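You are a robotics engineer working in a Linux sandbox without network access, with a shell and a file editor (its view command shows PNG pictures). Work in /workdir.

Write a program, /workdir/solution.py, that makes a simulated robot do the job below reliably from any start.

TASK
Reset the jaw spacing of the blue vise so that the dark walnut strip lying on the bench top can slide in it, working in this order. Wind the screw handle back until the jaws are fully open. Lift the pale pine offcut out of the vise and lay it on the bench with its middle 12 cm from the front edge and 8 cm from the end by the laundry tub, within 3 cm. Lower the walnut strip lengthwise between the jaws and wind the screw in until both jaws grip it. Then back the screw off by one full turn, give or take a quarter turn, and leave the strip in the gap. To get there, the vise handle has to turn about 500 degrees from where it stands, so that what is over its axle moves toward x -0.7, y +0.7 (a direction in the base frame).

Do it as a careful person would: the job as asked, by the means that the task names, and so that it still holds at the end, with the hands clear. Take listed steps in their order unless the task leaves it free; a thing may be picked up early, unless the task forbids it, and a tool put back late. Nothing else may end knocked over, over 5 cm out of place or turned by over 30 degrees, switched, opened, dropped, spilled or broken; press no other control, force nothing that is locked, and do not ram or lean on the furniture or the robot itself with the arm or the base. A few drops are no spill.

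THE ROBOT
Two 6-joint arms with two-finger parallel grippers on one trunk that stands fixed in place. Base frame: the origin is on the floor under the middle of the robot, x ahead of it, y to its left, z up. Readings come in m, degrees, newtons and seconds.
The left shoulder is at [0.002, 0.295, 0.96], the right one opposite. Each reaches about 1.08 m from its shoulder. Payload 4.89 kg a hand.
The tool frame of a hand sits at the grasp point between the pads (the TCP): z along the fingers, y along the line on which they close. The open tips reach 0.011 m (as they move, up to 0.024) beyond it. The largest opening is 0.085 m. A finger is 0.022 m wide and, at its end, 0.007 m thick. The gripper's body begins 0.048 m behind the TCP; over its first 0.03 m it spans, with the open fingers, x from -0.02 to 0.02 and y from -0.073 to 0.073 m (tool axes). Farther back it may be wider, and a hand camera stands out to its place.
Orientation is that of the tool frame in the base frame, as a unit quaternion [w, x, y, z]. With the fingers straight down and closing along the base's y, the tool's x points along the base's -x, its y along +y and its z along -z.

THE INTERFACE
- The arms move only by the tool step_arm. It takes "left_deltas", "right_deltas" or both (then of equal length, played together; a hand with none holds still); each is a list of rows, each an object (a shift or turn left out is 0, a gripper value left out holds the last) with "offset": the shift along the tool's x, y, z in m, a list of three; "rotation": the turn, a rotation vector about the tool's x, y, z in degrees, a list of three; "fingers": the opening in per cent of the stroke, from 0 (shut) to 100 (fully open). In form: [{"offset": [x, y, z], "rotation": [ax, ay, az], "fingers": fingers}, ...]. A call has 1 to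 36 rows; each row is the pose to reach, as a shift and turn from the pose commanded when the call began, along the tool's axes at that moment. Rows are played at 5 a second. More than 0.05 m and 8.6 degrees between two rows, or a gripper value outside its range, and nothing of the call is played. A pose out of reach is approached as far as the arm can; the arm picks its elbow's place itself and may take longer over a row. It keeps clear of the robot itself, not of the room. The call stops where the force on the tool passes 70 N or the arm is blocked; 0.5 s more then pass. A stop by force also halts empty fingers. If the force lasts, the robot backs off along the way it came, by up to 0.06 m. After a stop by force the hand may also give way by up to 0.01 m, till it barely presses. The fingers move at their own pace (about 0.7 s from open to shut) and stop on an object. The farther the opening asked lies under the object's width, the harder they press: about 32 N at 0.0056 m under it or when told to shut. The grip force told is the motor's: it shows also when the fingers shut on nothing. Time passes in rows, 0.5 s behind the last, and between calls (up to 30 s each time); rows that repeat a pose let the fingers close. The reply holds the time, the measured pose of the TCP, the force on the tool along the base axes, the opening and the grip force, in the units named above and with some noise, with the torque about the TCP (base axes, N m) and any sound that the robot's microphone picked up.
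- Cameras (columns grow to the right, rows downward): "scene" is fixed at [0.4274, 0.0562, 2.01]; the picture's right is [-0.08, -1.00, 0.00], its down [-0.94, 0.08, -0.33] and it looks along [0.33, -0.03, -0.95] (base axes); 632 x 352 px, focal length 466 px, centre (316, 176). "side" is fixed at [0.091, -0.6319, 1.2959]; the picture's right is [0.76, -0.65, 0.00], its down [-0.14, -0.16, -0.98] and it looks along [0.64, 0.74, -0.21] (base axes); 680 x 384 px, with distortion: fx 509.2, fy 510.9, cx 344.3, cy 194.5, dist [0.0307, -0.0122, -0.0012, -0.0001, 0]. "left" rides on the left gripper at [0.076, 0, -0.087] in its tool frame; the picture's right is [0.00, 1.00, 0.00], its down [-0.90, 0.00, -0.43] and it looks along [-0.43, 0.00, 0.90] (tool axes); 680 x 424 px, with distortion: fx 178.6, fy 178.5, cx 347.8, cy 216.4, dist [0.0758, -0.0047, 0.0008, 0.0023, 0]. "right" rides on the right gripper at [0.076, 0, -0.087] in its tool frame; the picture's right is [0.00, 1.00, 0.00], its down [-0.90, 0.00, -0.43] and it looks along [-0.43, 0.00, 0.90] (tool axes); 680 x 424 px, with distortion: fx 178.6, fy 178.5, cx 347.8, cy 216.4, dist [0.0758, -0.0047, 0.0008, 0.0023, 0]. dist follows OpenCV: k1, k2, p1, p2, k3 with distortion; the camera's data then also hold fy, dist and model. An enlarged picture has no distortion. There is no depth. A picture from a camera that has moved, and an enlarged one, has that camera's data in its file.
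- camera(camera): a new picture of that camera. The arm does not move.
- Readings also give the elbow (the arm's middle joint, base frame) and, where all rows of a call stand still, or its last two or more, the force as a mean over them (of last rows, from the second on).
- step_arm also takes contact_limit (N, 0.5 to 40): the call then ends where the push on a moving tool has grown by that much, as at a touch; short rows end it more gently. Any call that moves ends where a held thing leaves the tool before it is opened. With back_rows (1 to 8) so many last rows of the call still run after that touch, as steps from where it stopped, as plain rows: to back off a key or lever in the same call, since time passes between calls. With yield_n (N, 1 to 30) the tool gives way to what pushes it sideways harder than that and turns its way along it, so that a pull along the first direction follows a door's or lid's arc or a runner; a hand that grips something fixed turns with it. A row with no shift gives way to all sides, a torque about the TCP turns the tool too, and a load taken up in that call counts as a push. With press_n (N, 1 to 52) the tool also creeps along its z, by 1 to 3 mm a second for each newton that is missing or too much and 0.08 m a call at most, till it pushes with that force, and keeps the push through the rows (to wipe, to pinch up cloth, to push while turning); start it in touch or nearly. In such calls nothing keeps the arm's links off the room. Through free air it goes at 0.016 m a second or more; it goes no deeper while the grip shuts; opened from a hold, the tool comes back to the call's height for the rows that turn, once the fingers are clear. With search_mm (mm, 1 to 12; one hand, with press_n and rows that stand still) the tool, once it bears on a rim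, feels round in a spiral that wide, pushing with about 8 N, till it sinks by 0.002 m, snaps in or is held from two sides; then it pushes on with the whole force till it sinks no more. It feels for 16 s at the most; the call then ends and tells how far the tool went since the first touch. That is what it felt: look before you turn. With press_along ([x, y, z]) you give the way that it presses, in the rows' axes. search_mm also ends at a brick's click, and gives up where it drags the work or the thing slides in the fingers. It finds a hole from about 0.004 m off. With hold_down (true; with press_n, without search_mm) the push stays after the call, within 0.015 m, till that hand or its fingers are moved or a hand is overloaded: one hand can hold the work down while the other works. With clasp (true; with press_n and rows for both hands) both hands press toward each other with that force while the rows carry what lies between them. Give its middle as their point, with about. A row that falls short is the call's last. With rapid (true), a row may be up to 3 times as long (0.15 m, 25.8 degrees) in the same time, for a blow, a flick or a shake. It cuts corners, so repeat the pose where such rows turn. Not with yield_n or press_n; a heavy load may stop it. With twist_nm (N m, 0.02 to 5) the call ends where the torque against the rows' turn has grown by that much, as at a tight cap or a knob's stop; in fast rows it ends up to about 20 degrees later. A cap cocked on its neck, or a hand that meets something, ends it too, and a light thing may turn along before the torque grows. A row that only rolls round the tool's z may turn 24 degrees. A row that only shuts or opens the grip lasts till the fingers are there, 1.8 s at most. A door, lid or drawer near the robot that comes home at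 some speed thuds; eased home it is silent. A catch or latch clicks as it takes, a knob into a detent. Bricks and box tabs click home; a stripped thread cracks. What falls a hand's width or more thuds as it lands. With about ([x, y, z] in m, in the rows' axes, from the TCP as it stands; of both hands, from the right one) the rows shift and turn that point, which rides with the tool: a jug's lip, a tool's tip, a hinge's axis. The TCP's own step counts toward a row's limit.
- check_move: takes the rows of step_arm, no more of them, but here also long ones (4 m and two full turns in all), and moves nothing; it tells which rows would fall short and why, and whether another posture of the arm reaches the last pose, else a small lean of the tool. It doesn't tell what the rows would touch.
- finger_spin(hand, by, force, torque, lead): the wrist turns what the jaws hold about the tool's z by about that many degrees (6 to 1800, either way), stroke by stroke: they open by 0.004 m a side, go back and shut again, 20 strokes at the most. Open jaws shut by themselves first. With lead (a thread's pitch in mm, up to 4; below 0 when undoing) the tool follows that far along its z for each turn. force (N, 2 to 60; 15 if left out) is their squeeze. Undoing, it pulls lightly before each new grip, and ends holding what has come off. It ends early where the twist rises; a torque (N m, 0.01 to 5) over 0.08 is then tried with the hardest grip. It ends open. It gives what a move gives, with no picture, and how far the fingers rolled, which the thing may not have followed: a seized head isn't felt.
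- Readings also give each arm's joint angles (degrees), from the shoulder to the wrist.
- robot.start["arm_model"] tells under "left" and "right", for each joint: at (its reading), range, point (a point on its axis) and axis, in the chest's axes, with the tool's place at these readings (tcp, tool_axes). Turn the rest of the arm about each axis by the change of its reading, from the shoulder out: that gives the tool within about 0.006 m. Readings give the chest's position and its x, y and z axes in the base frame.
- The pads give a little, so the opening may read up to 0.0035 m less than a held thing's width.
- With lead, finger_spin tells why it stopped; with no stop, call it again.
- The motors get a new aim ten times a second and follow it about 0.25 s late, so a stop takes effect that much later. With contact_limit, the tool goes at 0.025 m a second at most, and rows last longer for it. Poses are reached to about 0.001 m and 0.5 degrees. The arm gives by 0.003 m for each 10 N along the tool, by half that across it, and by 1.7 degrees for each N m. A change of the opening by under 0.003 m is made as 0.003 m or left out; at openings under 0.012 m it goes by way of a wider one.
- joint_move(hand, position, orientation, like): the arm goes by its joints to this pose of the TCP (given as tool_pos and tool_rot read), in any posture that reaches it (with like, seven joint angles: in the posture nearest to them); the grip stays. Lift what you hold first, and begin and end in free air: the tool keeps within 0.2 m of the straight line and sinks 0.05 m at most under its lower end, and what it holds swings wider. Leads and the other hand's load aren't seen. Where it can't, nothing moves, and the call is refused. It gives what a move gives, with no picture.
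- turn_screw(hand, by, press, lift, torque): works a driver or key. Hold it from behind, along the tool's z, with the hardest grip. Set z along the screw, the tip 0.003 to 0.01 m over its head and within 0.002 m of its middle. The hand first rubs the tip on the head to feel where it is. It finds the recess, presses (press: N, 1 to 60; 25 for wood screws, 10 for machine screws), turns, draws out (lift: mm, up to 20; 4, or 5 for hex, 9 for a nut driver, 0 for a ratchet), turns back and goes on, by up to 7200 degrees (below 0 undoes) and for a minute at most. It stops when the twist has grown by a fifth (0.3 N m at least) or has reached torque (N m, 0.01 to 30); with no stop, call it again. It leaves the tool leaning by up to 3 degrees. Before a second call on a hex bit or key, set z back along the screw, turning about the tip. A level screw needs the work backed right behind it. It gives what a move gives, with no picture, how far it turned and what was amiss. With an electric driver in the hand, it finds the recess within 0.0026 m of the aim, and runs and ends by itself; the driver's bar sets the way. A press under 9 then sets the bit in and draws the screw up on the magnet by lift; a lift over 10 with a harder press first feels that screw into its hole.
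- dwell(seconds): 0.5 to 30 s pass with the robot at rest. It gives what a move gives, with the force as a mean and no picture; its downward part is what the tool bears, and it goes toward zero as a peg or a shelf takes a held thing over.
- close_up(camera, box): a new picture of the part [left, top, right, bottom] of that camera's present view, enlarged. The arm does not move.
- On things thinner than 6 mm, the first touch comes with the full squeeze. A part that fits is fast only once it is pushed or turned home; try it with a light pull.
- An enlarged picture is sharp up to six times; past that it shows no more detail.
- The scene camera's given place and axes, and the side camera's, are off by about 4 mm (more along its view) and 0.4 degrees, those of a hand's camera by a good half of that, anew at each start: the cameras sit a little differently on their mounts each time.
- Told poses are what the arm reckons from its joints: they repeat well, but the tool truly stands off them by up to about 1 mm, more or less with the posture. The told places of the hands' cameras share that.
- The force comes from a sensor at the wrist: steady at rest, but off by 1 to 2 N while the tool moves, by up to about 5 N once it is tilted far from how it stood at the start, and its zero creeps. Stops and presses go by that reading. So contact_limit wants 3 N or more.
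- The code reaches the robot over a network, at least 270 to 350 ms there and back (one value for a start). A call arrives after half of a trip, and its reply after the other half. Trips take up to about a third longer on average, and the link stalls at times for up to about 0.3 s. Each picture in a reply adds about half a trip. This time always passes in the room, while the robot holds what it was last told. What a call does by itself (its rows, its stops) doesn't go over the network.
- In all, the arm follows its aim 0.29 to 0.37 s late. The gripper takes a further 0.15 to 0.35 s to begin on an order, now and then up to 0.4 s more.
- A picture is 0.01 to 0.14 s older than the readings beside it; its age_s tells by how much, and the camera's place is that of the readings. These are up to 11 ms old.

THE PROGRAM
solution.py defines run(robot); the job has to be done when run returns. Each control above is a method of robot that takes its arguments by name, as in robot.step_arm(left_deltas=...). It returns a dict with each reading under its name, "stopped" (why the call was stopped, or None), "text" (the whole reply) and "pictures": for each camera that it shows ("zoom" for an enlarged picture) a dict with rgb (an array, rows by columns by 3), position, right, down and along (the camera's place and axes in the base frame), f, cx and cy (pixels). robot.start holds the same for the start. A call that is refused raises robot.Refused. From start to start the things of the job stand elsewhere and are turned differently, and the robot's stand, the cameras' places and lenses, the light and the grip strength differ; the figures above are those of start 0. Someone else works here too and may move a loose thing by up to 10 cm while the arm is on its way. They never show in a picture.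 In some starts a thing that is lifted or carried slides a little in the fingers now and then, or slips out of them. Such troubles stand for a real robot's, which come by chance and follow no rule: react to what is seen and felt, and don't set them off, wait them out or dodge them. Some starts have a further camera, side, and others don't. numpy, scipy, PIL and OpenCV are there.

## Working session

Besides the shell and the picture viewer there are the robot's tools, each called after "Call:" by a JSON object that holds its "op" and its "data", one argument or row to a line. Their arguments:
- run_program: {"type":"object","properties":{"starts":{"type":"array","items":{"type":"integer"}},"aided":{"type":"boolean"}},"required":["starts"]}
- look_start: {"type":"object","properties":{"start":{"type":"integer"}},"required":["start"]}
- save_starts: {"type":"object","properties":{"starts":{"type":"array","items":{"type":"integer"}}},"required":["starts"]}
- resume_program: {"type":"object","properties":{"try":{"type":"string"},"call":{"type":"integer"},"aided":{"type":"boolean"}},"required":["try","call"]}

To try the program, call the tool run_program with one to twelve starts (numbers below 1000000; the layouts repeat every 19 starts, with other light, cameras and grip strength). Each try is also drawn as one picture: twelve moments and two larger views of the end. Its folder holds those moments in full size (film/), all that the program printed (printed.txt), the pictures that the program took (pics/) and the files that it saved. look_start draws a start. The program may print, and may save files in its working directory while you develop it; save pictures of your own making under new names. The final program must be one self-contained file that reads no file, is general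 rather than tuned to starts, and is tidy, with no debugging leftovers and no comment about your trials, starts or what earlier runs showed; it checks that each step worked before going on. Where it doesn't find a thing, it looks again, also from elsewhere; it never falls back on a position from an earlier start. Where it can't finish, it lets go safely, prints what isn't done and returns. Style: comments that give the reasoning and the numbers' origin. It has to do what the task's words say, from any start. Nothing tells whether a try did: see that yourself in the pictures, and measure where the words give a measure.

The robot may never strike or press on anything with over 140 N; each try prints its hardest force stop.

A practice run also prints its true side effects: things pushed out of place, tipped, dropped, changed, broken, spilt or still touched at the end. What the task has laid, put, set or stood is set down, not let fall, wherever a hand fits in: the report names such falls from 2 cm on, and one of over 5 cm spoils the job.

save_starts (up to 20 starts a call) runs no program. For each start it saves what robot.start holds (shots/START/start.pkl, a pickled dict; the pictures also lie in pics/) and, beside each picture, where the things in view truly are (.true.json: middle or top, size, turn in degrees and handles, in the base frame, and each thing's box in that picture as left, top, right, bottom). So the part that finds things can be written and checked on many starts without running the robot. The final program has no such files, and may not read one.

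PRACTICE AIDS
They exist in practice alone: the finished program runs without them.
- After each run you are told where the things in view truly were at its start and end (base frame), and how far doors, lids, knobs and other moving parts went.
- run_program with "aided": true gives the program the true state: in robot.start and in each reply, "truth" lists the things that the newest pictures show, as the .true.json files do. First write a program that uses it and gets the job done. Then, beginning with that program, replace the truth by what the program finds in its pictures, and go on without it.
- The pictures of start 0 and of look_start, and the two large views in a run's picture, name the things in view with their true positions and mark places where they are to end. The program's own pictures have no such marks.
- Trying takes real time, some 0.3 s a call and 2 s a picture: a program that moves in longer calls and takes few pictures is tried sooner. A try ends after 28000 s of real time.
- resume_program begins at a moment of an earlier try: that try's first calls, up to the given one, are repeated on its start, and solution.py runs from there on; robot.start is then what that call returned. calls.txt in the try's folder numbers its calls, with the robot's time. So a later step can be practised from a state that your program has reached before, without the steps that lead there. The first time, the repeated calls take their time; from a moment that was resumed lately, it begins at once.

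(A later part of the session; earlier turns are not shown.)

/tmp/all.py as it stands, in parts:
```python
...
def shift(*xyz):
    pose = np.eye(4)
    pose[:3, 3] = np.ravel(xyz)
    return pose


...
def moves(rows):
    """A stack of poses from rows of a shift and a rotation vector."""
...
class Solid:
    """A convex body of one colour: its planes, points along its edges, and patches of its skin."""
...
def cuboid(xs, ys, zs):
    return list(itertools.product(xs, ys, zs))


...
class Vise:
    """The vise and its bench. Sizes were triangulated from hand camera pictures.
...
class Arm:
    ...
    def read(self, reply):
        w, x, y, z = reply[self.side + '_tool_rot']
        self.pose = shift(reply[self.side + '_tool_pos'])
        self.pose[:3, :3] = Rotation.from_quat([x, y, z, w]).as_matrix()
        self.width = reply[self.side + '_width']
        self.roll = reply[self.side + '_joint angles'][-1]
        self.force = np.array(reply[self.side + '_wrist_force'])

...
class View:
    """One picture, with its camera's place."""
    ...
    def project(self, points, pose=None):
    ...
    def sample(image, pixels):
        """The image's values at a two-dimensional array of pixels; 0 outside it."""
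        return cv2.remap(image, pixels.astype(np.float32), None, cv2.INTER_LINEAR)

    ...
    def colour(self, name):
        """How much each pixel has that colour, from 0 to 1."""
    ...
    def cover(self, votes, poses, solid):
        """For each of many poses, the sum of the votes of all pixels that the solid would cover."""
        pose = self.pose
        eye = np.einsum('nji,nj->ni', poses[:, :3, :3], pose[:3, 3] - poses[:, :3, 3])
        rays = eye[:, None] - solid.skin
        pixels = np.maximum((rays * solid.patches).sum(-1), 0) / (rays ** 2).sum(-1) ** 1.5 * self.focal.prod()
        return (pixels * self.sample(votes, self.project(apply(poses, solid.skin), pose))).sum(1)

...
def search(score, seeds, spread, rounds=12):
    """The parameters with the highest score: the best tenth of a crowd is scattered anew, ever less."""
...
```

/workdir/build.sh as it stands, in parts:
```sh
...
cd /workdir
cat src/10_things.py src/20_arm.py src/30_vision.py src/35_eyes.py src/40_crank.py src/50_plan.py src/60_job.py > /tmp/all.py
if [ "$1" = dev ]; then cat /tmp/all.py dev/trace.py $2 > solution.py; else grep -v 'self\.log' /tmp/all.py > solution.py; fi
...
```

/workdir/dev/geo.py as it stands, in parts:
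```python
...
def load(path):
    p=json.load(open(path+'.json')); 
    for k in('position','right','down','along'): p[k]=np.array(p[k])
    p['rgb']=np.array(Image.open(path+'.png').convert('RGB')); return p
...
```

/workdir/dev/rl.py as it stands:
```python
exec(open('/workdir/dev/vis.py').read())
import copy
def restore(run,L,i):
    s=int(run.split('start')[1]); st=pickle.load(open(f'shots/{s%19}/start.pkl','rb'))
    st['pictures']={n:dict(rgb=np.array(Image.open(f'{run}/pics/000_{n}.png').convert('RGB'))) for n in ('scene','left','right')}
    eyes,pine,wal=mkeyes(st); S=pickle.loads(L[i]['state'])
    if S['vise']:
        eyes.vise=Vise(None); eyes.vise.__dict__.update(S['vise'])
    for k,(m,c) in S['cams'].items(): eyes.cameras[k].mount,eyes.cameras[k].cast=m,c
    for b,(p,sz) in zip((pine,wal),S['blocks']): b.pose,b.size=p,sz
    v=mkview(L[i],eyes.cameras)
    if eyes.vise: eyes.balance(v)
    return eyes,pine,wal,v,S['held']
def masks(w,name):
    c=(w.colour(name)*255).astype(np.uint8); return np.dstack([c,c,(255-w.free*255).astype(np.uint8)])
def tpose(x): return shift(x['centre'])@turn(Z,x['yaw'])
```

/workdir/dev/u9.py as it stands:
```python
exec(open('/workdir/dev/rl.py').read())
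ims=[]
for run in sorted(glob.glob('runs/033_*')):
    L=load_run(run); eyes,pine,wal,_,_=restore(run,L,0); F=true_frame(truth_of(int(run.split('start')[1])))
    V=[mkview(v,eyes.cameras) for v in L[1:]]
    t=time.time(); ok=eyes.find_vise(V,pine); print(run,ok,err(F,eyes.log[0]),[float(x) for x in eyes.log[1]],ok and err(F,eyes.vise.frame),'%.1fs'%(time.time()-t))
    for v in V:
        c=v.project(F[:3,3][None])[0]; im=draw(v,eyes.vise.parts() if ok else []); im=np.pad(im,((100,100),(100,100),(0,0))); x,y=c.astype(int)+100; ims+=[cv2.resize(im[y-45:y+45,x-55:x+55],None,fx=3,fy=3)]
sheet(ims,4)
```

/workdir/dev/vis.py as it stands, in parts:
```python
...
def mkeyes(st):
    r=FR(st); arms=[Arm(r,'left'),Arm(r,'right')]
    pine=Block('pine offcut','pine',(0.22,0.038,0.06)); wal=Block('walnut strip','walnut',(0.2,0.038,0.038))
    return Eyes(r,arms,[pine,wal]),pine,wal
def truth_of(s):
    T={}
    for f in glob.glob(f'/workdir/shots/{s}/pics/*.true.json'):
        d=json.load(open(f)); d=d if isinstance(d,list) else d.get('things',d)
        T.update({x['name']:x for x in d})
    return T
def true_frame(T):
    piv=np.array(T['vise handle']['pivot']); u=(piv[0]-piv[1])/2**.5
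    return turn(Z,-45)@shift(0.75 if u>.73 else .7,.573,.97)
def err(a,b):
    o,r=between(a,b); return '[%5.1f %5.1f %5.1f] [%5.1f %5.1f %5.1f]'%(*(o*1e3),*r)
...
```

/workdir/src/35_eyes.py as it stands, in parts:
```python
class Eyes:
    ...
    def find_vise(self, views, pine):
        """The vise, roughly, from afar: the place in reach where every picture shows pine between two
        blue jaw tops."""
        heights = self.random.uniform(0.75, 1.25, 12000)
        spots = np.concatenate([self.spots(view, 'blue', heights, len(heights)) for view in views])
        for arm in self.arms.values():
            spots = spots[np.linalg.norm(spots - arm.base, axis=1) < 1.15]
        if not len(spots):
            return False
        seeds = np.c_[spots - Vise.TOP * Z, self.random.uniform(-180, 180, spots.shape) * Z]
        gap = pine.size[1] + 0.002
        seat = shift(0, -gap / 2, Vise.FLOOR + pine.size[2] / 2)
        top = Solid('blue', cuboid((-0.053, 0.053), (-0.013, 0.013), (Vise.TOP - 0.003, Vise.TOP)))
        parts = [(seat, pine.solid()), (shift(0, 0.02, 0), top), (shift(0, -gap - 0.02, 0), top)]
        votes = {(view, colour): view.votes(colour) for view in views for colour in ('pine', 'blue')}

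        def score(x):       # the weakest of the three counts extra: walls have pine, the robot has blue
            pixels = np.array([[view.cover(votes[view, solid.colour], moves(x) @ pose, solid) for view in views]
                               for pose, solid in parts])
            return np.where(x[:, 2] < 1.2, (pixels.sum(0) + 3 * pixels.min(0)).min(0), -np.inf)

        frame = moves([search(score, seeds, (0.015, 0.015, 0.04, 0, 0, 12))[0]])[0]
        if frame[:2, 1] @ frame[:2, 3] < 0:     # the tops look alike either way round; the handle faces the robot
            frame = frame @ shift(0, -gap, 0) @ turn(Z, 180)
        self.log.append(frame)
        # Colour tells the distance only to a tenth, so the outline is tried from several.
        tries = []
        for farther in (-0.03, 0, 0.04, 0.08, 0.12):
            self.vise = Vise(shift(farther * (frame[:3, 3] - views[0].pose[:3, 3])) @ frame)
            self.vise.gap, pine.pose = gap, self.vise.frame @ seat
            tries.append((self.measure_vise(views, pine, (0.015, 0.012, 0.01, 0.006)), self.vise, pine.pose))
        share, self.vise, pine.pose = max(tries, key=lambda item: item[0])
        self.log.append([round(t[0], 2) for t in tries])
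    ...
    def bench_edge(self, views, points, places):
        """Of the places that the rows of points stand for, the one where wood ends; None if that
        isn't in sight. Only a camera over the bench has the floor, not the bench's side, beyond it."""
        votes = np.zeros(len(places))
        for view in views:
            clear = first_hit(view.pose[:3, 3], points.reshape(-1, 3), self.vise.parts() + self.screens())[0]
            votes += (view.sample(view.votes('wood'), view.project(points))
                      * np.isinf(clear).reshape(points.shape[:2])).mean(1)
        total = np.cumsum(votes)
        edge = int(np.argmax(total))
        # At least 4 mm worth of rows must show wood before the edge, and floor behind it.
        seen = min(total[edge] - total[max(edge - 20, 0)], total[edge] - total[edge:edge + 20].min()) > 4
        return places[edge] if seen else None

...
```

View /workdir/dev/a.png

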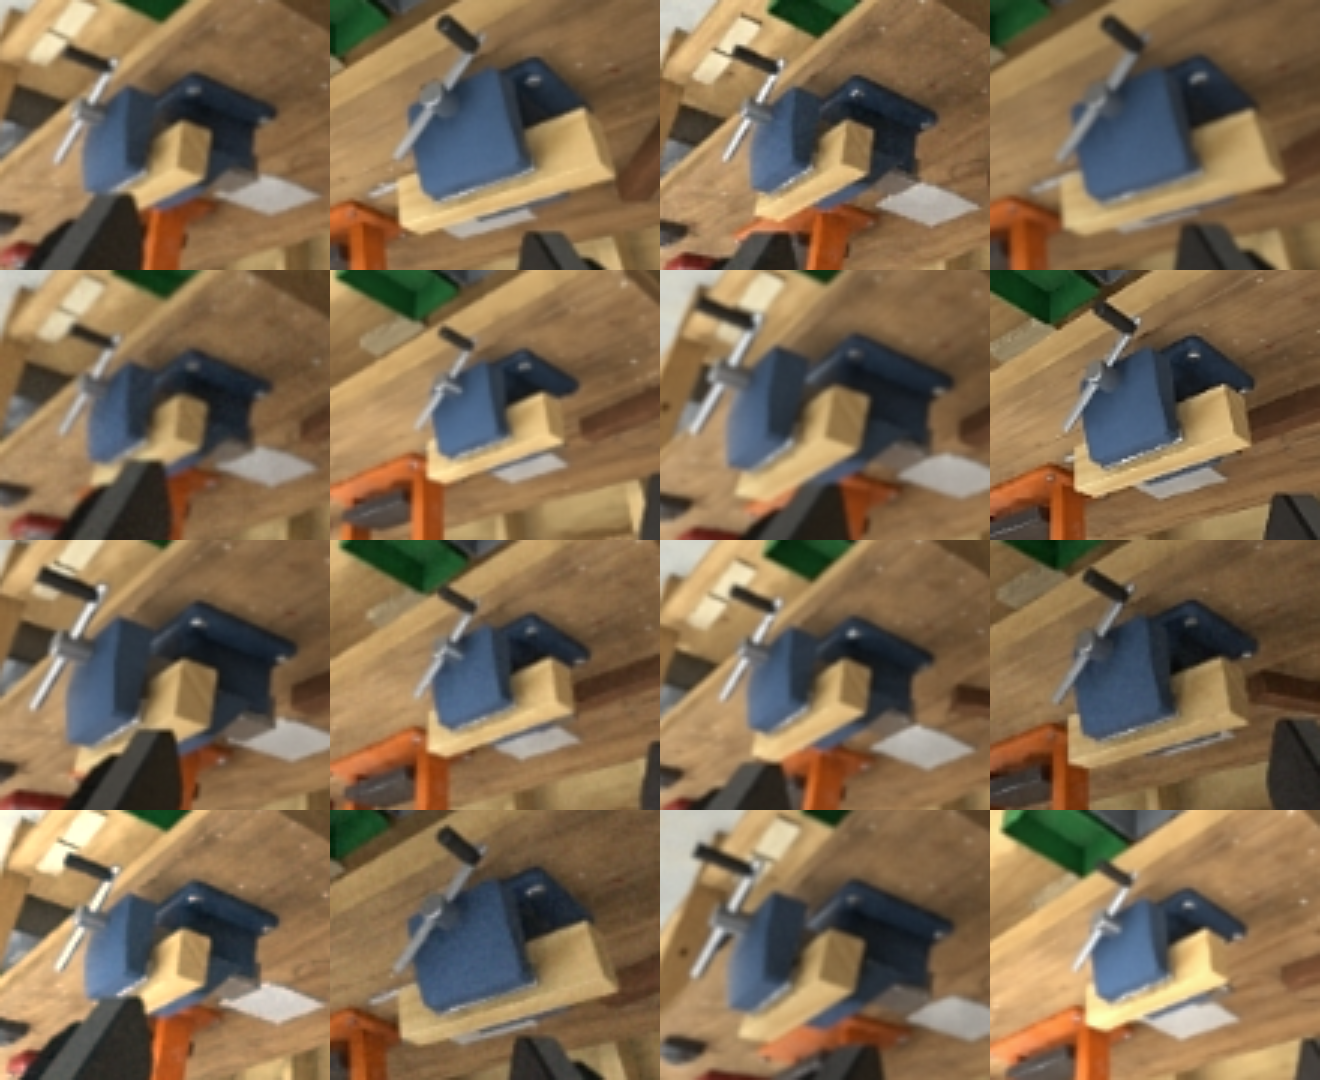

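```bash
cd /workdir; python - <<'EOF'
p='src/35_eyes.py'; s=open(p).read()
old=s[s.index("        top = Solid('blue', cuboid((-0.053"):s.index("        frame = moves([search(score, seeds, (0.015, 0.015, 0.04")]
new='''        crown = Solid('pine', cuboid((-0.11, 0.11), (-gap, 0), (Vise.TOP, Vise.FLOOR + pine.size[2])))
        parts = [(np.eye(4), crown), (shift(0, -gap, 0), Vise.SLIDING_JAW), (np.eye(4), Vise.FIXED_JAW)]
        # The pine may hide some of a jaw, so it doesn't vote against blue.
        votes = [(view.votes('pine'), view.votes('blue') + view.colour('pine') * view.free) for view in views]

        def score(x):       # a product, since each must be there: walls have pine, and the robot has blue
            pixels = [view.cover(vote[solid.colour == 'blue'], moves(x) @ pose, solid)
                      for view, vote in zip(views, votes) for pose, solid in parts]
            return np.where(x[:, 2] < 1.2, np.log(np.maximum(pixels, 0) + 20).sum(0), -np.inf)

'''
s=s.replace(old,new); open(p,'w').write(s)
EOF
python dev/u9.py
cat > dev/u10.py <<'EOF'
exec(open('/workdir/dev/rl.py').read())
cv2.setNumThreads(1)
for s in map(int,sys.argv[1:]):
    st=pickle.load(open(f'shots/{s}/start.pkl','rb')); eyes,pine,wal=mkeyes(st); T=truth_of(s); F=true_frame(T)
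    v=View(st['pictures']['scene'],eyes.cameras['scene']); t=time.time()
    ok=eyes.find_vise([v],pine); print(s,ok,err(F,eyes.log[0]),[float(x) for x in eyes.log[1]],ok and err(F,eyes.vise.frame),'%.1fs'%(time.time()-t),flush=True)
EOF
python dev/u10.py $(seq 0 18)
```

```text
runs/033_start1 True [ 31.9  33.0 -31.5] [  0.0  -0.0  -4.0] [0.55, 0.54, 0.38, 0.31, 0.25] [  6.6   5.3  -6.1] [  0.0  -0.0  -0.6] 2.9s
runs/033_start101 True [ 28.9  32.8 -26.7] [  0.0  -0.0  -7.7] [0.66, 0.64, 0.57, 0.3, 0.29] [  4.8  11.3  -5.7] [  0.0  -0.0  -0.7] 3.0s
runs/033_start14 False [-606.1 265.4 228.9] [  0.0  -0.0  15.9] [0.05, 0.06, 0.07, 0.07, 0.09] False 2.4s
runs/033_start16 False [-476.1 357.0 200.0] [  0.0  -0.0  -8.3] [0.02, 0.03, 0.02, 0.03, 0.05] False 2.4s
runs/033_start18 False [-450.2 -244.6 183.7] [  0.0  -0.0 -14.0] [0.05, 0.04, 0.05, 0.05, 0.07] False 2.6s
runs/033_start4 False [-402.5 -85.0 212.1] [  0.0  -0.0   2.4] [0.15, 0.15, 0.11, 0.11, 0.11] False 2.8s
runs/033_start60 False [ -4.9  42.6 -43.7] [  0.0  -0.0  10.8] [0.4, 0.31, 0.18, 0.29, 0.31] False 3.3s
runs/033_start8 False [-594.3 294.5 228.9] [  0.0  -0.0  15.2] [0.11, 0.12, 0.11, 0.08, 0.11] False 2.5s
0 True [120.9  37.4 -233.6] [  0.0   0.0   0.1] [0.54, 0.53, 0.45, 0.45, 0.41] [ 85.6  34.7 -157.1] [  0.0  -0.0  -1.3] 1.7s
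1 True [ 70.4 -15.2 -173.1] [  0.0   0.0   1.2] [0.7, 0.59, 0.58, 0.56, 0.39] [ 14.2  -3.7 -37.3] [  0.0  -0.0   0.0] 2.6s
2 True [ 56.9  27.5 -99.9] [  0.0  -0.0  -6.0] [0.7, 0.7, 0.58, 0.57, 0.55] [ 18.1  14.7 -23.3] [  0.0  -0.0   0.0] 2.1s
3 False [-593.6 -22.9 -176.9] [  0.0  -0.0  31.0] [0.02, 0.04, 0.09, 0.09, 0.1] False 1.7s
4 True [ 78.9 -11.7 -217.0] [  0.0   0.0   3.6] [0.53, 0.58, 0.55, 0.51, 0.41] [ 63.3   0.6 -165.4] [  0.0  -0.0   0.5] 2.5s
5 True [ 68.4  -1.1 -186.3] [  0.0   0.0   0.9] [0.67, 0.53, 0.56, 0.51, 0.45] [ 11.1   5.8 -42.1] [  0.0  -0.0   0.2] 2.4s
6 True [144.2  20.4 -227.0] [  0.0  -0.0  -0.8] [0.56, 0.41, 0.38, 0.37, 0.38] [102.1  22.6 -153.5] [  0.0  -0.0  -1.1] 2.1s
7 True [-57.7   0.3  99.0] [  0.0  -0.0  -2.2] [0.76, 0.8, 0.8, 0.8, 0.82] [  3.2  -6.3  -1.9] [  0.0  -0.0  -0.4] 2.4s
8 True [ 45.5  30.1 -203.6] [  0.0   0.0   1.2] [0.55, 0.55, 0.58, 0.45, 0.4] [ 58.4  48.2 -220.0] [  0.0  -0.0  -0.5] 1.7s
9 False [-131.3 -595.0 173.5] [ -0.0  -0.0 -149.3] [0.33, 0.34, 0.36, 0.31, 0.33] False 2.4s
10 True [123.2  35.2 -248.4] [  0.0   0.0   1.0] [0.59, 0.57, 0.58, 0.5, 0.41] [ 89.3  35.3 -157.8] [  0.0  -0.0  -1.0] 1.6s
11 False [-735.9 -367.1 -141.6] [  0.0  -0.0 -36.1] [0.05, 0.04, 0.05, 0.04, 0.05] False 2.4s
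12 True [ 80.7  42.3 -213.4] [  0.0   0.0   0.8] [0.61, 0.6, 0.6, 0.51, 0.47] [ 56.5  38.1 -132.2] [  0.0  -0.0  -1.3] 1.5s
13 True [ 70.7   3.5 -218.1] [  0.0   0.0   1.3] [0.52, 0.58, 0.58, 0.5, 0.43] [ 79.0  16.5 -223.9] [  0.0  -0.0  -1.4] 2.5s
14 True [145.8  40.6 -207.7] [  0.0  -0.0  -1.1] [0.56, 0.52, 0.5, 0.52, 0.4] [107.2  40.2 -146.9] [  0.0  -0.0  -2.5] 2.0s
15 True [189.0  14.5 -261.4] [  0.0  -0.0  -0.5] [0.57, 0.48, 0.41, 0.4, 0.39] [149.3  23.7 -198.4] [  0.0  -0.0  -0.8] 2.2s
16 True [ 41.2  41.4 -128.8] [  0.0  -0.0  -0.7] [0.73, 0.62, 0.61, 0.59, 0.58] [  2.8   6.9 -25.0] [  0.0  -0.0   0.4] 2.1s
17 False [-740.0 105.4  43.2] [  0.0  -0.0  56.3] [0.2, 0.15, 0.14, 0.08, 0.1] False 2.0s
18 False [-735.6 -56.5 -48.5] [  0.0  -0.0  71.7] [0.16, 0.13, 0.08, 0.08, 0.09] False 2.1s
```

```bash
cd /workdir; python - <<'EOF'
p='src/35_eyes.py'; s=open(p).read()
old=s[s.index("        crown = Solid('pine'"):s.index("        frame = moves([search(score, seeds, (0.015, 0.015, 0.04")]
new='''        top = Solid('blue', cuboid((-0.053, 0.053), (-0.013, 0.013), (Vise.TOP - 0.003, Vise.TOP)))
        parts = [(seat, pine.solid()), (shift(0, 0.02, 0), top), (shift(0, -gap - 0.02, 0), top)]
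        if len(views) > 1:      # seen from the front, the jaws' tops are slivers and hide the pine's side
            crown = Solid('pine', cuboid((-0.11, 0.11), (-gap, 0), (Vise.TOP, Vise.FLOOR + pine.size[2])))
            parts = [(np.eye(4), crown), (shift(0, -gap, 0), Vise.SLIDING_JAW), (np.eye(4), Vise.FOOT)][:NP]
        votes = {(view, colour): view.votes(colour) for view in views for colour in ('pine', 'blue')}

        def score(x):       # the weakest counts extra: walls have pine, and the robot has blue
            pixels = np.array([view.cover(votes[view, solid.colour], moves(x) @ pose, solid)
                               for view in views for pose, solid in parts])
            return np.where(x[:, 2] < 1.2, SC(pixels), -np.inf)

'''
s=s.replace(old,new); open(p,'w').write(s)
EOF
for v in "NP=2;SC=lambda p:p.min(0)" "NP=2;SC=lambda p:p.min(0)+0.02*p.sum(0)" "NP=2;SC=lambda p:np.log(np.maximum(p,1)).sum(0)" "NP=3;SC=lambda p:np.log(np.maximum(p,1)).sum(0)"; do echo "$v"; sed "s/^ims=\[\]/ims=[];$v/" dev/u9.py > /tmp/u9.py; python /tmp/u9.py; done
```

```text
NP=2;SC=lambda p:p.min(0)
runs/033_start1 True [-29.9  -5.6   0.4] [  0.0   0.0  12.2] [0.35, 0.42, 0.53, 0.53, 0.46] [  6.8   5.6  -6.1] [  0.0  -0.0   0.4] 2.5s
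runs/033_start101 True [ 13.3  16.2 -18.8] [  0.0   0.0   5.7] [0.67, 0.68, 0.6, 0.43, 0.37] [  4.2  11.5  -5.7] [  0.0  -0.0   0.3] 2.4s
runs/033_start14 True [-24.2  -0.3  -2.5] [  0.0   0.0  10.3] [0.5, 0.54, 0.53, 0.49, 0.45] [  6.0   6.0  -2.3] [  0.0  -0.0   1.2] 2.0s
runs/033_start16 True [ 28.8   8.1 -17.2] [  0.0   0.0   7.4] [0.66, 0.64, 0.61, 0.32, 0.34] [ -0.2  -1.3   0.2] [  0.0  -0.0   0.6] 2.2s
runs/033_start18 False [-577.6 -326.4 168.5] [  0.0  -0.0 -45.5] [0.0, 0.0, 0.0, 0.0, 0.0] False 1.9s
runs/033_start4 False [-274.1 -640.8 137.9] [ -0.0  -0.0 -141.3] [0.0, 0.0, 0.0, 0.0, 0.0] False 1.9s
runs/033_start60 True [-56.7 -12.4  -0.8] [  0.0   0.0  12.2] [0.37, 0.44, 0.43, 0.65, 0.61] [  7.2   8.1  -6.3] [  0.0  -0.0   2.6] 2.6s
runs/033_start8 True [ 26.4   7.1 -11.7] [  0.0   0.0   8.8] [0.6, 0.6, 0.58, 0.45, 0.37] [  3.0   2.2   0.8] [  0.0  -0.0   0.5] 2.2s
NP=2;SC=lambda p:p.min(0)+0.02*p.sum(0)
runs/033_start1 True [ -6.8   4.8 -12.2] [  0.0   0.0  11.4] [0.51, 0.55, 0.54, 0.46, 0.38] [  6.7   5.0  -5.8] [  0.0  -0.0   0.2] 2.5s
runs/033_start101 False [-181.7 -489.0 221.5] [  0.0  -0.0 -29.0] [0.0, 0.0, 0.0, 0.0, 0.02] False 2.4s
runs/033_start14 True [-15.0   4.0  -7.9] [  0.0   0.0  10.3] [0.5, 0.52, 0.51, 0.46, 0.44] [  6.8   6.4  -2.8] [  0.0  -0.0   1.2] 2.2s
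runs/033_start16 True [ 28.6   7.8 -16.5] [  0.0   0.0   7.7] [0.66, 0.64, 0.6, 0.37, 0.34] [ -0.1  -1.1   0.2] [  0.0  -0.0   0.7] 2.2s
runs/033_start18 False [-554.8 -264.5 187.7] [ -0.0  -0.0 -106.7] [0.03, 0.02, 0.0, 0.01, 0.02] False 2.0s
runs/033_start4 False [-321.6 -485.2 181.3] [  0.0  -0.0 -57.4] [0.0, 0.0, 0.04, 0.02, 0.01] False 2.2s
runs/033_start60 False [-233.7 -455.5 207.9] [  0.0  -0.0 -64.5] [0.04, 0.07, 0.06, 0.06, 0.04] False 2.8s
runs/033_start8 False [ 72.2  87.7 -121.4] [  0.0  -0.0 -13.9] [0.13, 0.15, 0.18, 0.13, 0.09] False 2.4s
NP=2;SC=lambda p:np.log(np.maximum(p,1)).sum(0)
runs/033_start1 True [ -0.4   5.3 -10.1] [  0.0   0.0   9.9] [0.55, 0.55, 0.54, 0.4, 0.39] [  6.2   4.5  -5.6] [  0.0  -0.0   0.0] 2.7s
runs/033_start101 True [ -0.3  10.3  -9.9] [  0.0   0.0   7.0] [0.67, 0.68, 0.67, 0.58, 0.39] [  4.1  11.1  -5.5] [  0.0  -0.0   0.4] 2.7s
runs/033_start14 False [-521.0 -241.4 174.2] [  0.0   0.0   2.2] [0.07, 0.09, 0.06, 0.09, 0.09] False 2.4s
runs/033_start16 True [-11.5  -2.2  -3.9] [  0.0   0.0   8.2] [0.65, 0.66, 0.67, 0.63, 0.54] [  0.4  -0.1  -0.3] [  0.0  -0.0   1.0] 2.3s
runs/033_start18 False [-450.2 -244.6 183.7] [  0.0  -0.0 -14.0] [0.05, 0.04, 0.05, 0.05, 0.07] False 2.2s
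runs/033_start4 True [ -1.1   4.7  -8.9] [  0.0   0.0   8.7] [0.61, 0.62, 0.6, 0.56, 0.51] [  8.6   9.7  -9.0] [  0.0  -0.0   0.7] 2.5s
runs/033_start60 True [ -0.3   5.7  -9.1] [  0.0   0.0   8.7] [0.72, 0.73, 0.73, 0.63, 0.51] [  6.7   5.3  -5.3] [  0.0  -0.0   0.8] 2.9s
runs/033_start8 True [  6.0   4.0  -5.5] [  0.0   0.0   6.2] [0.61, 0.61, 0.59, 0.55, 0.44] [  1.5   1.5   1.2] [  0.0  -0.0   0.1] 2.3s
NP=3;SC=lambda p:np.log(np.maximum(p,1)).sum(0)
runs/033_start1 True [ 15.2  10.2 -11.5] [  0.0   0.0   3.8] [0.56, 0.55, 0.44, 0.38, 0.38] [  6.4   4.7  -5.7] [  0.0  -0.0  -0.2] 3.9s
runs/033_start101 True [ 12.0  13.4  -9.2] [  0.0   0.0   2.9] [0.67, 0.67, 0.63, 0.56, 0.42] [  4.3  11.2  -5.6] [  0.0  -0.0   0.2] 4.0s
runs/033_start14 True [ 34.4  20.4 -15.4] [  0.0   0.0   3.1] [0.53, 0.52, 0.5, 0.37, 0.25] [  7.5   6.6  -3.1] [  0.0  -0.0   0.7] 3.2s
runs/033_start16 True [ 14.5   4.6  -7.9] [  0.0   0.0   4.2] [0.65, 0.65, 0.66, 0.54, 0.35] [  2.2   0.1  -0.9] [  0.0  -0.0   1.0] 3.3s
runs/033_start18 False [ 89.8  66.7 -56.1] [  0.0  -0.0  -4.2] [0.4, 0.33, 0.31, 0.26, 0.27] False 3.6s
runs/033_start4 True [ 24.5  15.0 -17.5] [  0.0   0.0   1.9] [0.63, 0.63, 0.59, 0.58, 0.28] [ 12.7   9.3  -9.4] [  0.0  -0.0  -0.9] 3.6s
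runs/033_start60 True [ 16.2   9.5  -8.7] [  0.0   0.0   2.4] [0.72, 0.73, 0.72, 0.54, 0.47] [  6.2   4.6  -4.8] [  0.0  -0.0   0.3] 4.4s
runs/033_start8 True [ 55.5  20.9 -22.8] [  0.0   0.0   1.2] [0.59, 0.57, 0.47, 0.39, 0.31] [  8.6   3.7  -1.4] [  0.0  -0.0   0.5] 3.3s
```

```bash
cd /workdir; python - <<'EOF'
p='src/35_eyes.py'; s=open(p).read()
s=s.replace('''        if not len(spots):
            return False
        seeds = np.c_[spots - Vise.TOP''','''        for view in views:
            spots = spots[view.sample(view.colour('blue'), view.project(spots)[None])[0] > 0.5] if len(spots) else spots
        if not len(spots):
            return False
        seeds = np.c_[spots - Vise.TOP''').replace("if len(views) > 1: ","if NP: ")
open(p,'w').write(s)
EOF
for v in "NP=0;SC=lambda p:p.sum(0)+3*p.min(0)" "NP=0;SC=lambda p:np.log(np.maximum(p,1)).sum(0)" "NP=2;SC=lambda p:p.sum(0)+3*p.min(0)" "NP=2;SC=lambda p:p.min(0)" "NP=2;SC=lambda p:np.log(np.maximum(p,1)).sum(0)"; do echo "$v"; sed "s/^ims=\[\]/ims=[];$v/" dev/u9.py > /tmp/u9.py; python /tmp/u9.py; done
```

```text
NP=0;SC=lambda p:p.sum(0)+3*p.min(0)
runs/033_start1 True [  7.2  -0.6  -6.4] [  0.0  -0.0  -0.1] [0.55, 0.55, 0.55, 0.42, 0.28] [  6.9   5.0  -6.1] [  0.0  -0.0  -0.3] 2.7s
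runs/033_start101 True [  6.5   7.2  -6.7] [  0.0  -0.0   1.2] [0.67, 0.67, 0.67, 0.56, 0.38] [  4.2  11.0  -5.5] [  0.0  -0.0   0.1] 2.6s
runs/033_start14 False [-539.7  25.5 183.1] [  0.0   0.0   2.7] [0.06, 0.06, 0.08, 0.08, 0.08] False 2.6s
runs/033_start16 False [-440.1 217.5 104.9] [  0.0  -0.0 -13.4] [0.02, 0.02, 0.02, 0.03, 0.02] False 2.8s
runs/033_start18 False [-511.1 218.5  81.0] [  0.0  -0.0  25.5] [0.04, 0.02, 0.02, 0.04, 0.04] False 2.6s
runs/033_start4 True [ 10.8   8.5 -13.1] [  0.0  -0.0   1.8] [0.64, 0.64, 0.62, 0.59, 0.31] [ 10.7   9.0  -9.1] [  0.0  -0.0  -0.7] 2.7s
runs/033_start60 False [-311.3 -332.8 218.6] [  0.0   0.0   2.0] [0.08, 0.06, 0.08, 0.06, 0.11] False 2.8s
runs/033_start8 False [-576.1  88.3 193.9] [  0.0  -0.0  48.3] [0.02, 0.02, 0.02, 0.03, 0.03] False 2.6s
NP=0;SC=lambda p:np.log(np.maximum(p,1)).sum(0)
runs/033_start1 False [-92.1 -329.1 142.0] [ -0.0  -0.0 -96.3] [0.09, 0.09, 0.09, 0.08, 0.11] False 2.9s
runs/033_start101 True [  1.1   4.5 -12.0] [  0.0  -0.0   2.0] [0.66, 0.67, 0.67, 0.52, 0.36] [  4.0  11.0  -5.5] [  0.0  -0.0   0.1] 2.7s
runs/033_start14 False [-582.7 118.4 194.5] [  0.0   0.0   9.0] [0.03, 0.02, 0.04, 0.04, 0.04] False 2.6s
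runs/033_start16 False [-499.3 373.3 139.2] [  0.0  -0.0  -9.7] [0.01, 0.01, 0.01, 0.03, 0.03] False 2.5s
runs/033_start18 True [-10.4  -3.0  -8.8] [  0.0  -0.0   2.2] [0.61, 0.61, 0.58, 0.56, 0.51] [  1.6   4.6  -2.6] [  0.0  -0.0   0.2] 2.5s
runs/033_start4 False [-413.2 -243.2 179.8] [  0.0   0.0   0.3] [0.09, 0.1, 0.12, 0.1, 0.1] False 2.5s
runs/033_start60 False [-313.9 -325.3 207.8] [  0.0   0.0   8.2] [0.13, 0.12, 0.08, 0.07, 0.08] False 2.6s
runs/033_start8 False [-586.5 134.1 194.7] [  0.0   0.0  14.9] [0.03, 0.03, 0.03, 0.03, 0.03] False 2.5s
NP=2;SC=lambda p:p.sum(0)+3*p.min(0)
runs/033_start1 False [  7.0 -55.9 -21.1] [  0.0  -0.0 -23.9] [0.15, 0.15, 0.13, 0.15, 0.1] False 2.1s
runs/033_start101 False [  9.3 -41.6 -29.4] [  0.0  -0.0 -27.7] [0.19, 0.17, 0.14, 0.14, 0.1] False 2.1s
runs/033_start14 False [-590.5 373.9 225.0] [  0.0  -0.0 -13.6] [0.11, 0.11, 0.11, 0.09, 0.06] False 2.0s
runs/033_start16 False [ 83.1 102.0 -141.9] [  0.0  -0.0 -40.5] [0.1, 0.12, 0.13, 0.08, 0.07] False 2.0s
runs/033_start18 False [116.1 136.1 -163.9] [  0.0  -0.0 -29.0] [0.12, 0.12, 0.12, 0.11, 0.09] False 2.1s
runs/033_start4 False [ -2.7 -59.8 -20.4] [  0.0  -0.0 -24.7] [0.15, 0.14, 0.14, 0.14, 0.1] False 2.1s
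runs/033_start60 False [ 63.9  91.3 -98.0] [  0.0  -0.0  -5.6] [0.19, 0.19, 0.2, 0.16, 0.12] False 2.2s
runs/033_start8 False [-593.8 353.1 229.7] [  0.0  -0.0   4.8] [0.08, 0.07, 0.07, 0.08, 0.08] False 2.1s
NP=2;SC=lambda p:p.min(0)
runs/033_start1 False [ 80.4 140.1 -135.5] [  0.0  -0.0 -89.4] [0.15, 0.12, 0.15, 0.17, 0.15] False 2.1s
runs/033_start101 False [ 35.3 102.7 -85.4] [  0.0  -0.0  30.6] [0.18, 0.15, 0.14, 0.17, 0.15] False 2.2s
runs/033_start14 False [-493.3 338.5 211.3] [  0.0  -0.0 -17.7] [0.06, 0.05, 0.06, 0.08, 0.07] False 2.0s
runs/033_start16 False [ 42.5  82.7 -96.8] [  0.0  -0.0   6.6] [0.15, 0.19, 0.2, 0.17, 0.15] False 2.1s
runs/033_start18 False [115.1 137.0 -164.2] [  0.0  -0.0 -27.6] [0.13, 0.12, 0.11, 0.1, 0.11] False 2.1s
runs/033_start4 False [185.3 199.5 -234.4] [  0.0  -0.0 -60.3] [0.12, 0.14, 0.14, 0.11, 0.12] False 2.2s
runs/033_start60 False [ 18.9  76.0 -78.6] [  0.0  -0.0   2.5] [0.15, 0.18, 0.22, 0.25, 0.25] False 2.3s
runs/033_start8 False [ 70.0  87.4 -120.8] [  0.0  -0.0 -15.9] [0.12, 0.14, 0.16, 0.12, 0.08] False 2.1s
NP=2;SC=lambda p:np.log(np.maximum(p,1)).sum(0)
runs/033_start1 True [ 16.6  15.3 -13.9] [  0.0   0.0   6.1] [0.55, 0.55, 0.4, 0.38, 0.38] [  6.5   4.9  -5.8] [  0.0  -0.0  -0.0] 2.3s
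runs/033_start101 True [ 41.2  11.9 -17.2] [  0.0  -0.0  -7.4] [0.65, 0.6, 0.5, 0.36, 0.27] [  7.9  11.9  -6.4] [  0.0  -0.0  -1.4] 2.3s
runs/033_start14 False [-610.2 319.1 230.0] [  0.0  -0.0  -9.8] [0.07, 0.07, 0.07, 0.1, 0.11] False 1.9s
runs/033_start16 True [-27.9  -5.4   1.5] [  0.0   0.0   9.7] [0.58, 0.66, 0.66, 0.65, 0.62] [  0.1  -0.3  -0.2] [  0.0  -0.0   1.0] 1.8s
runs/033_start18 False [114.3 134.3 -162.6] [  0.0  -0.0 -27.8] [0.11, 0.13, 0.1, 0.11, 0.1] False 1.8s
runs/033_start4 True [ 77.0  18.4 -27.3] [  0.0  -0.0  -7.4] [0.5, 0.45, 0.41, 0.24, 0.24] [ 31.4  14.6 -13.8] [  0.0  -0.0  -1.1] 1.9s
runs/033_start60 True [  1.1   6.7  -9.4] [  0.0   0.0   8.5] [0.72, 0.73, 0.73, 0.61, 0.51] [  6.0   4.6  -4.7] [  0.0  -0.0   0.6] 2.0s
runs/033_start8 False [106.4 102.2 -149.8] [  0.0  -0.0 -32.9] [0.1, 0.11, 0.08, 0.11, 0.11] False 1.9s
```

```bash
cd /workdir; python - <<'EOF'
p='src/35_eyes.py'; s=open(p).read()
old=s[s.index("        if NP: "):s.index("        votes = {(view, colour)")]
s=s.replace(old,'')
s=s.replace("""view.cover(votes[view, solid.colour], moves(x) @ pose, solid)
""","""view.cover(votes[view, solid.colour], moves(x) @ pose, solid)
                               * np.linalg.norm(x[:, :3] - view.pose[:3, 3], axis=1) ** NP
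""")
open(p,'w').write(s)
EOF
for v in "NP=1;SC=lambda p:p.sum(0)+3*p.min(0)" "NP=2;SC=lambda p:p.sum(0)+3*p.min(0)" "NP=1.5;SC=lambda p:p.sum(0)+3*p.min(0)"; do echo "$v"; sed "s/^ims=\[\]/ims=[];$v/" dev/u9.py > /tmp/u9.py; python /tmp/u9.py > /tmp/o1 & sed "s/^cv2.setNum/$v;cv2.setNum/" dev/u10.py > /tmp/u10.py; python /tmp/u10.py 0 3 5 9 11 17 18 14 > /tmp/o2; wait; cat /tmp/o1 /tmp/o2; done
```

```text
NP=1;SC=lambda p:p.sum(0)+3*p.min(0)
runs/033_start1 True [  9.0   1.9  -8.2] [  0.0  -0.0  -0.2] [0.55, 0.54, 0.55, 0.4, 0.36] [  6.9   4.9  -6.0] [  0.0  -0.0  -0.3] 2.7s
runs/033_start101 True [  5.7   7.4  -7.3] [  0.0  -0.0   1.8] [0.67, 0.67, 0.68, 0.56, 0.38] [  5.3  11.7  -6.0] [  0.0  -0.0  -0.1] 2.6s
runs/033_start14 False [-522.0  77.3 154.1] [  0.0   0.0   5.1] [0.08, 0.09, 0.04, 0.04, 0.04] False 2.6s
runs/033_start16 False [-429.3 247.9  88.4] [  0.0  -0.0 -10.8] [0.03, 0.02, 0.03, 0.03, 0.03] False 2.5s
runs/033_start18 False [-475.4 298.3  17.0] [  0.0  -0.0 -11.8] [0.05, 0.05, 0.05, 0.04, 0.04] False 2.5s
runs/033_start4 True [  9.9   8.3 -12.4] [  0.0  -0.0   2.0] [0.64, 0.64, 0.63, 0.58, 0.32] [ 14.2   9.6  -9.7] [  0.0  -0.0  -1.1] 2.4s
runs/033_start60 False [-344.6 -332.7 199.6] [  0.0  -0.0  -1.5] [0.15, 0.15, 0.08, 0.08, 0.07] False 2.4s
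runs/033_start8 False [-483.0 224.4 117.3] [  0.0  -0.0 -15.1] [0.04, 0.04, 0.02, 0.02, 0.03] False 2.6s
0 True [-10.1  -7.9  23.9] [  0.0   0.0   0.0] [0.69, 0.71, 0.7, 0.7, 0.72] [ 13.7   2.4 -23.0] [  0.0  -0.0   0.1] 2.2s
3 True [-25.0 -19.5  55.8] [  0.0  -0.0  -0.8] [0.62, 0.64, 0.65, 0.66, 0.62] [  7.3  -4.0  -9.6] [  0.0  -0.0  -0.1] 2.0s
5 True [ -6.2   3.6  10.8] [  0.0  -0.0  -0.1] [0.72, 0.72, 0.72, 0.74, 0.7] [  4.7   4.6 -19.5] [  0.0  -0.0  -0.0] 3.2s
9 True [-13.6   0.9  31.3] [  0.0   0.0   0.4] [0.7, 0.7, 0.7, 0.71, 0.7] [  6.9   5.0  -6.8] [  0.0  -0.0   0.3] 2.6s
11 True [ -7.5   1.8 -12.1] [  0.0   0.0   0.4] [0.77, 0.77, 0.78, 0.79, 0.68] [ -1.8   2.1 -23.8] [  0.0  -0.0  -0.1] 2.9s
17 True [-21.7 -14.1  47.6] [  0.0  -0.0  -0.9] [0.62, 0.63, 0.64, 0.66, 0.65] [ -1.8   8.8 -10.1] [  0.0  -0.0  -0.2] 2.5s
18 True [-13.5 -16.6  22.4] [  0.0  -0.0  -0.3] [0.65, 0.66, 0.66, 0.65, 0.65] [ -6.1 -11.5  -2.6] [  0.0  -0.0  -0.0] 2.9s
14 True [-19.8  -7.8  34.2] [  0.0  -0.0  -1.5] [0.63, 0.64, 0.66, 0.66, 0.66] [ 12.1   3.1 -10.3] [  0.0  -0.0  -0.6] 2.7s
NP=2;SC=lambda p:p.sum(0)+3*p.min(0)
runs/033_start1 True [ 10.4   5.2  -9.5] [  0.0  -0.0   0.3] [0.55, 0.54, 0.55, 0.38, 0.38] [  7.1   5.0  -6.0] [  0.0  -0.0  -0.2] 2.5s
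runs/033_start101 True [  5.9   8.1  -7.7] [  0.0  -0.0   2.0] [0.67, 0.67, 0.67, 0.57, 0.35] [  4.3  11.0  -5.5] [  0.0  -0.0   0.1] 2.5s
runs/033_start14 False [-565.2 360.4  76.9] [  0.0  -0.0  -6.9] [0.04, 0.04, 0.04, 0.02, 0.02] False 2.3s
runs/033_start16 False [-430.8 307.2  60.4] [  0.0  -0.0 -11.1] [0.03, 0.03, 0.03, 0.02, 0.02] False 2.4s
runs/033_start18 False [-465.9 334.4  -0.9] [  0.0  -0.0 -25.9] [0.04, 0.04, 0.02, 0.01, 0.01] False 2.5s
runs/033_start4 True [ 12.9  12.9 -14.8] [  0.0  -0.0   2.8] [0.63, 0.64, 0.6, 0.59, 0.37] [ 10.2   9.1  -9.1] [  0.0  -0.0  -0.5] 2.6s
runs/033_start60 False [-347.4 -335.2 200.1] [  0.0  -0.0  -2.6] [0.16, 0.12, 0.1, 0.09, 0.07] False 2.4s
runs/033_start8 False [-479.6 285.3  83.3] [  0.0  -0.0 -12.5] [0.03, 0.02, 0.04, 0.03, 0.03] False 2.5s
0 True [ 11.9   1.7 -20.7] [  0.0  -0.0  -0.5] [0.7, 0.7, 0.7, 0.72, 0.68] [ 14.5   3.0 -25.1] [  0.0  -0.0   0.0] 2.0s
3 True [ 10.8   1.7 -18.2] [  0.0  -0.0  -0.8] [0.62, 0.62, 0.63, 0.53, 0.49] [ 14.1   2.0 -24.2] [  0.0  -0.0  -0.1] 2.0s
5 True [  5.1   4.5 -20.1] [  0.0  -0.0  -0.4] [0.72, 0.73, 0.72, 0.72, 0.67] [  2.4   4.2 -12.1] [  0.0  -0.0  -0.2] 3.1s
9 True [ 10.9   5.7 -15.5] [  0.0  -0.0  -0.1] [0.7, 0.71, 0.69, 0.68, 0.61] [  4.9   4.4  -2.2] [  0.0  -0.0   0.2] 2.7s
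11 True [  3.2   0.6 -37.7] [  0.0  -0.0  -0.0] [0.78, 0.79, 0.77, 0.75, 0.59] [ -6.8   2.7 -11.3] [  0.0  -0.0  -0.3] 2.7s
17 True [ -2.9   7.7 -10.1] [  0.0  -0.0  -0.4] [0.64, 0.65, 0.67, 0.72, 0.59] [  2.7  12.2 -24.4] [  0.0  -0.0  -0.0] 2.4s
18 True [ -4.6  -9.3  -7.9] [  0.0  -0.0  -0.2] [0.66, 0.66, 0.65, 0.64, 0.57] [ -6.0 -11.4  -3.0] [  0.0  -0.0  -0.0] 2.8s
14 True [ -8.8  -3.8  17.7] [  0.0  -0.0  -1.9] [0.64, 0.65, 0.65, 0.66, 0.63] [ 15.4   4.7 -16.2] [  0.0  -0.0  -0.6] 2.5s
NP=1.5;SC=lambda p:p.sum(0)+3*p.min(0)
runs/033_start1 True [ 10.2   3.7  -8.9] [  0.0  -0.0  -0.3] [0.55, 0.55, 0.56, 0.4, 0.35] [  7.1   5.0  -6.1] [  0.0  -0.0  -0.2] 3.3s
runs/033_start101 True [  6.1   8.4  -8.3] [  0.0  -0.0   1.8] [0.66, 0.67, 0.68, 0.57, 0.36] [  5.0  11.8  -5.9] [  0.0  -0.0  -0.1] 3.1s
runs/033_start14 False [-490.5 183.9 119.2] [  0.0  -0.0 -15.4] [0.05, 0.04, 0.03, 0.03, 0.03] False 2.7s
runs/033_start16 False [-417.1 280.3  74.4] [  0.0  -0.0 -11.2] [0.03, 0.03, 0.03, 0.03, 0.04] False 3.1s
runs/033_start18 False [-466.4 350.7   2.1] [  0.0  -0.0   8.5] [0.04, 0.05, 0.02, 0.02, 0.03] False 2.7s
runs/033_start4 True [ 11.3   9.5 -13.1] [  0.0  -0.0   2.1] [0.63, 0.64, 0.62, 0.58, 0.39] [  9.6   8.9  -8.9] [  0.0  -0.0  -0.4] 3.8s
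runs/033_start60 False [-345.3 -330.6 199.7] [  0.0  -0.0  -0.6] [0.09, 0.09, 0.08, 0.07, 0.06] False 2.6s
runs/033_start8 False [-491.0 255.4  94.7] [  0.0  -0.0 -12.1] [0.04, 0.04, 0.02, 0.02, 0.04] False 2.9s
0 True [ -8.7  -7.3  21.5] [  0.0  -0.0  -0.1] [0.7, 0.7, 0.7, 0.7, 0.72] [ 13.8   2.6 -23.5] [  0.0  -0.0   0.0] 2.6s
3 True [ -8.7  -8.4  16.6] [  0.0  -0.0  -1.0] [0.61, 0.65, 0.6, 0.61, 0.52] [ -1.1  -9.2   8.1] [  0.0  -0.0  -0.2] 2.3s
5 True [  1.7   4.3 -10.1] [  0.0  -0.0  -0.7] [0.73, 0.72, 0.73, 0.73, 0.67] [  6.3   5.0 -25.6] [  0.0  -0.0  -0.0] 4.3s
9 True [  3.3   4.1  -0.5] [  0.0  -0.0  -0.0] [0.7, 0.7, 0.7, 0.7, 0.63] [  3.8   4.0   0.6] [  0.0  -0.0   0.1] 4.1s
11 True [ -0.3   0.9 -29.9] [  0.0  -0.0  -0.1] [0.78, 0.78, 0.77, 0.77, 0.57] [ -7.2   2.7 -10.1] [  0.0  -0.0  -0.3] 3.3s
17 True [ -2.5   7.6 -10.4] [  0.0  -0.0  -0.0] [0.64, 0.65, 0.66, 0.68, 0.59] [  2.5  13.6 -23.2] [  0.0  -0.0  -0.3] 2.8s
18 True [ -7.1 -10.2  -4.2] [  0.0  -0.0  -0.5] [0.66, 0.65, 0.66, 0.65, 0.59] [ -6.3 -11.6  -2.0] [  0.0  -0.0  -0.0] 3.5s
14 True [-15.7  -6.2  28.6] [  0.0  -0.0  -1.2] [0.63, 0.64, 0.65, 0.67, 0.65] [ 13.3   3.6 -12.3] [  0.0  -0.0  -0.6] 2.9s
```

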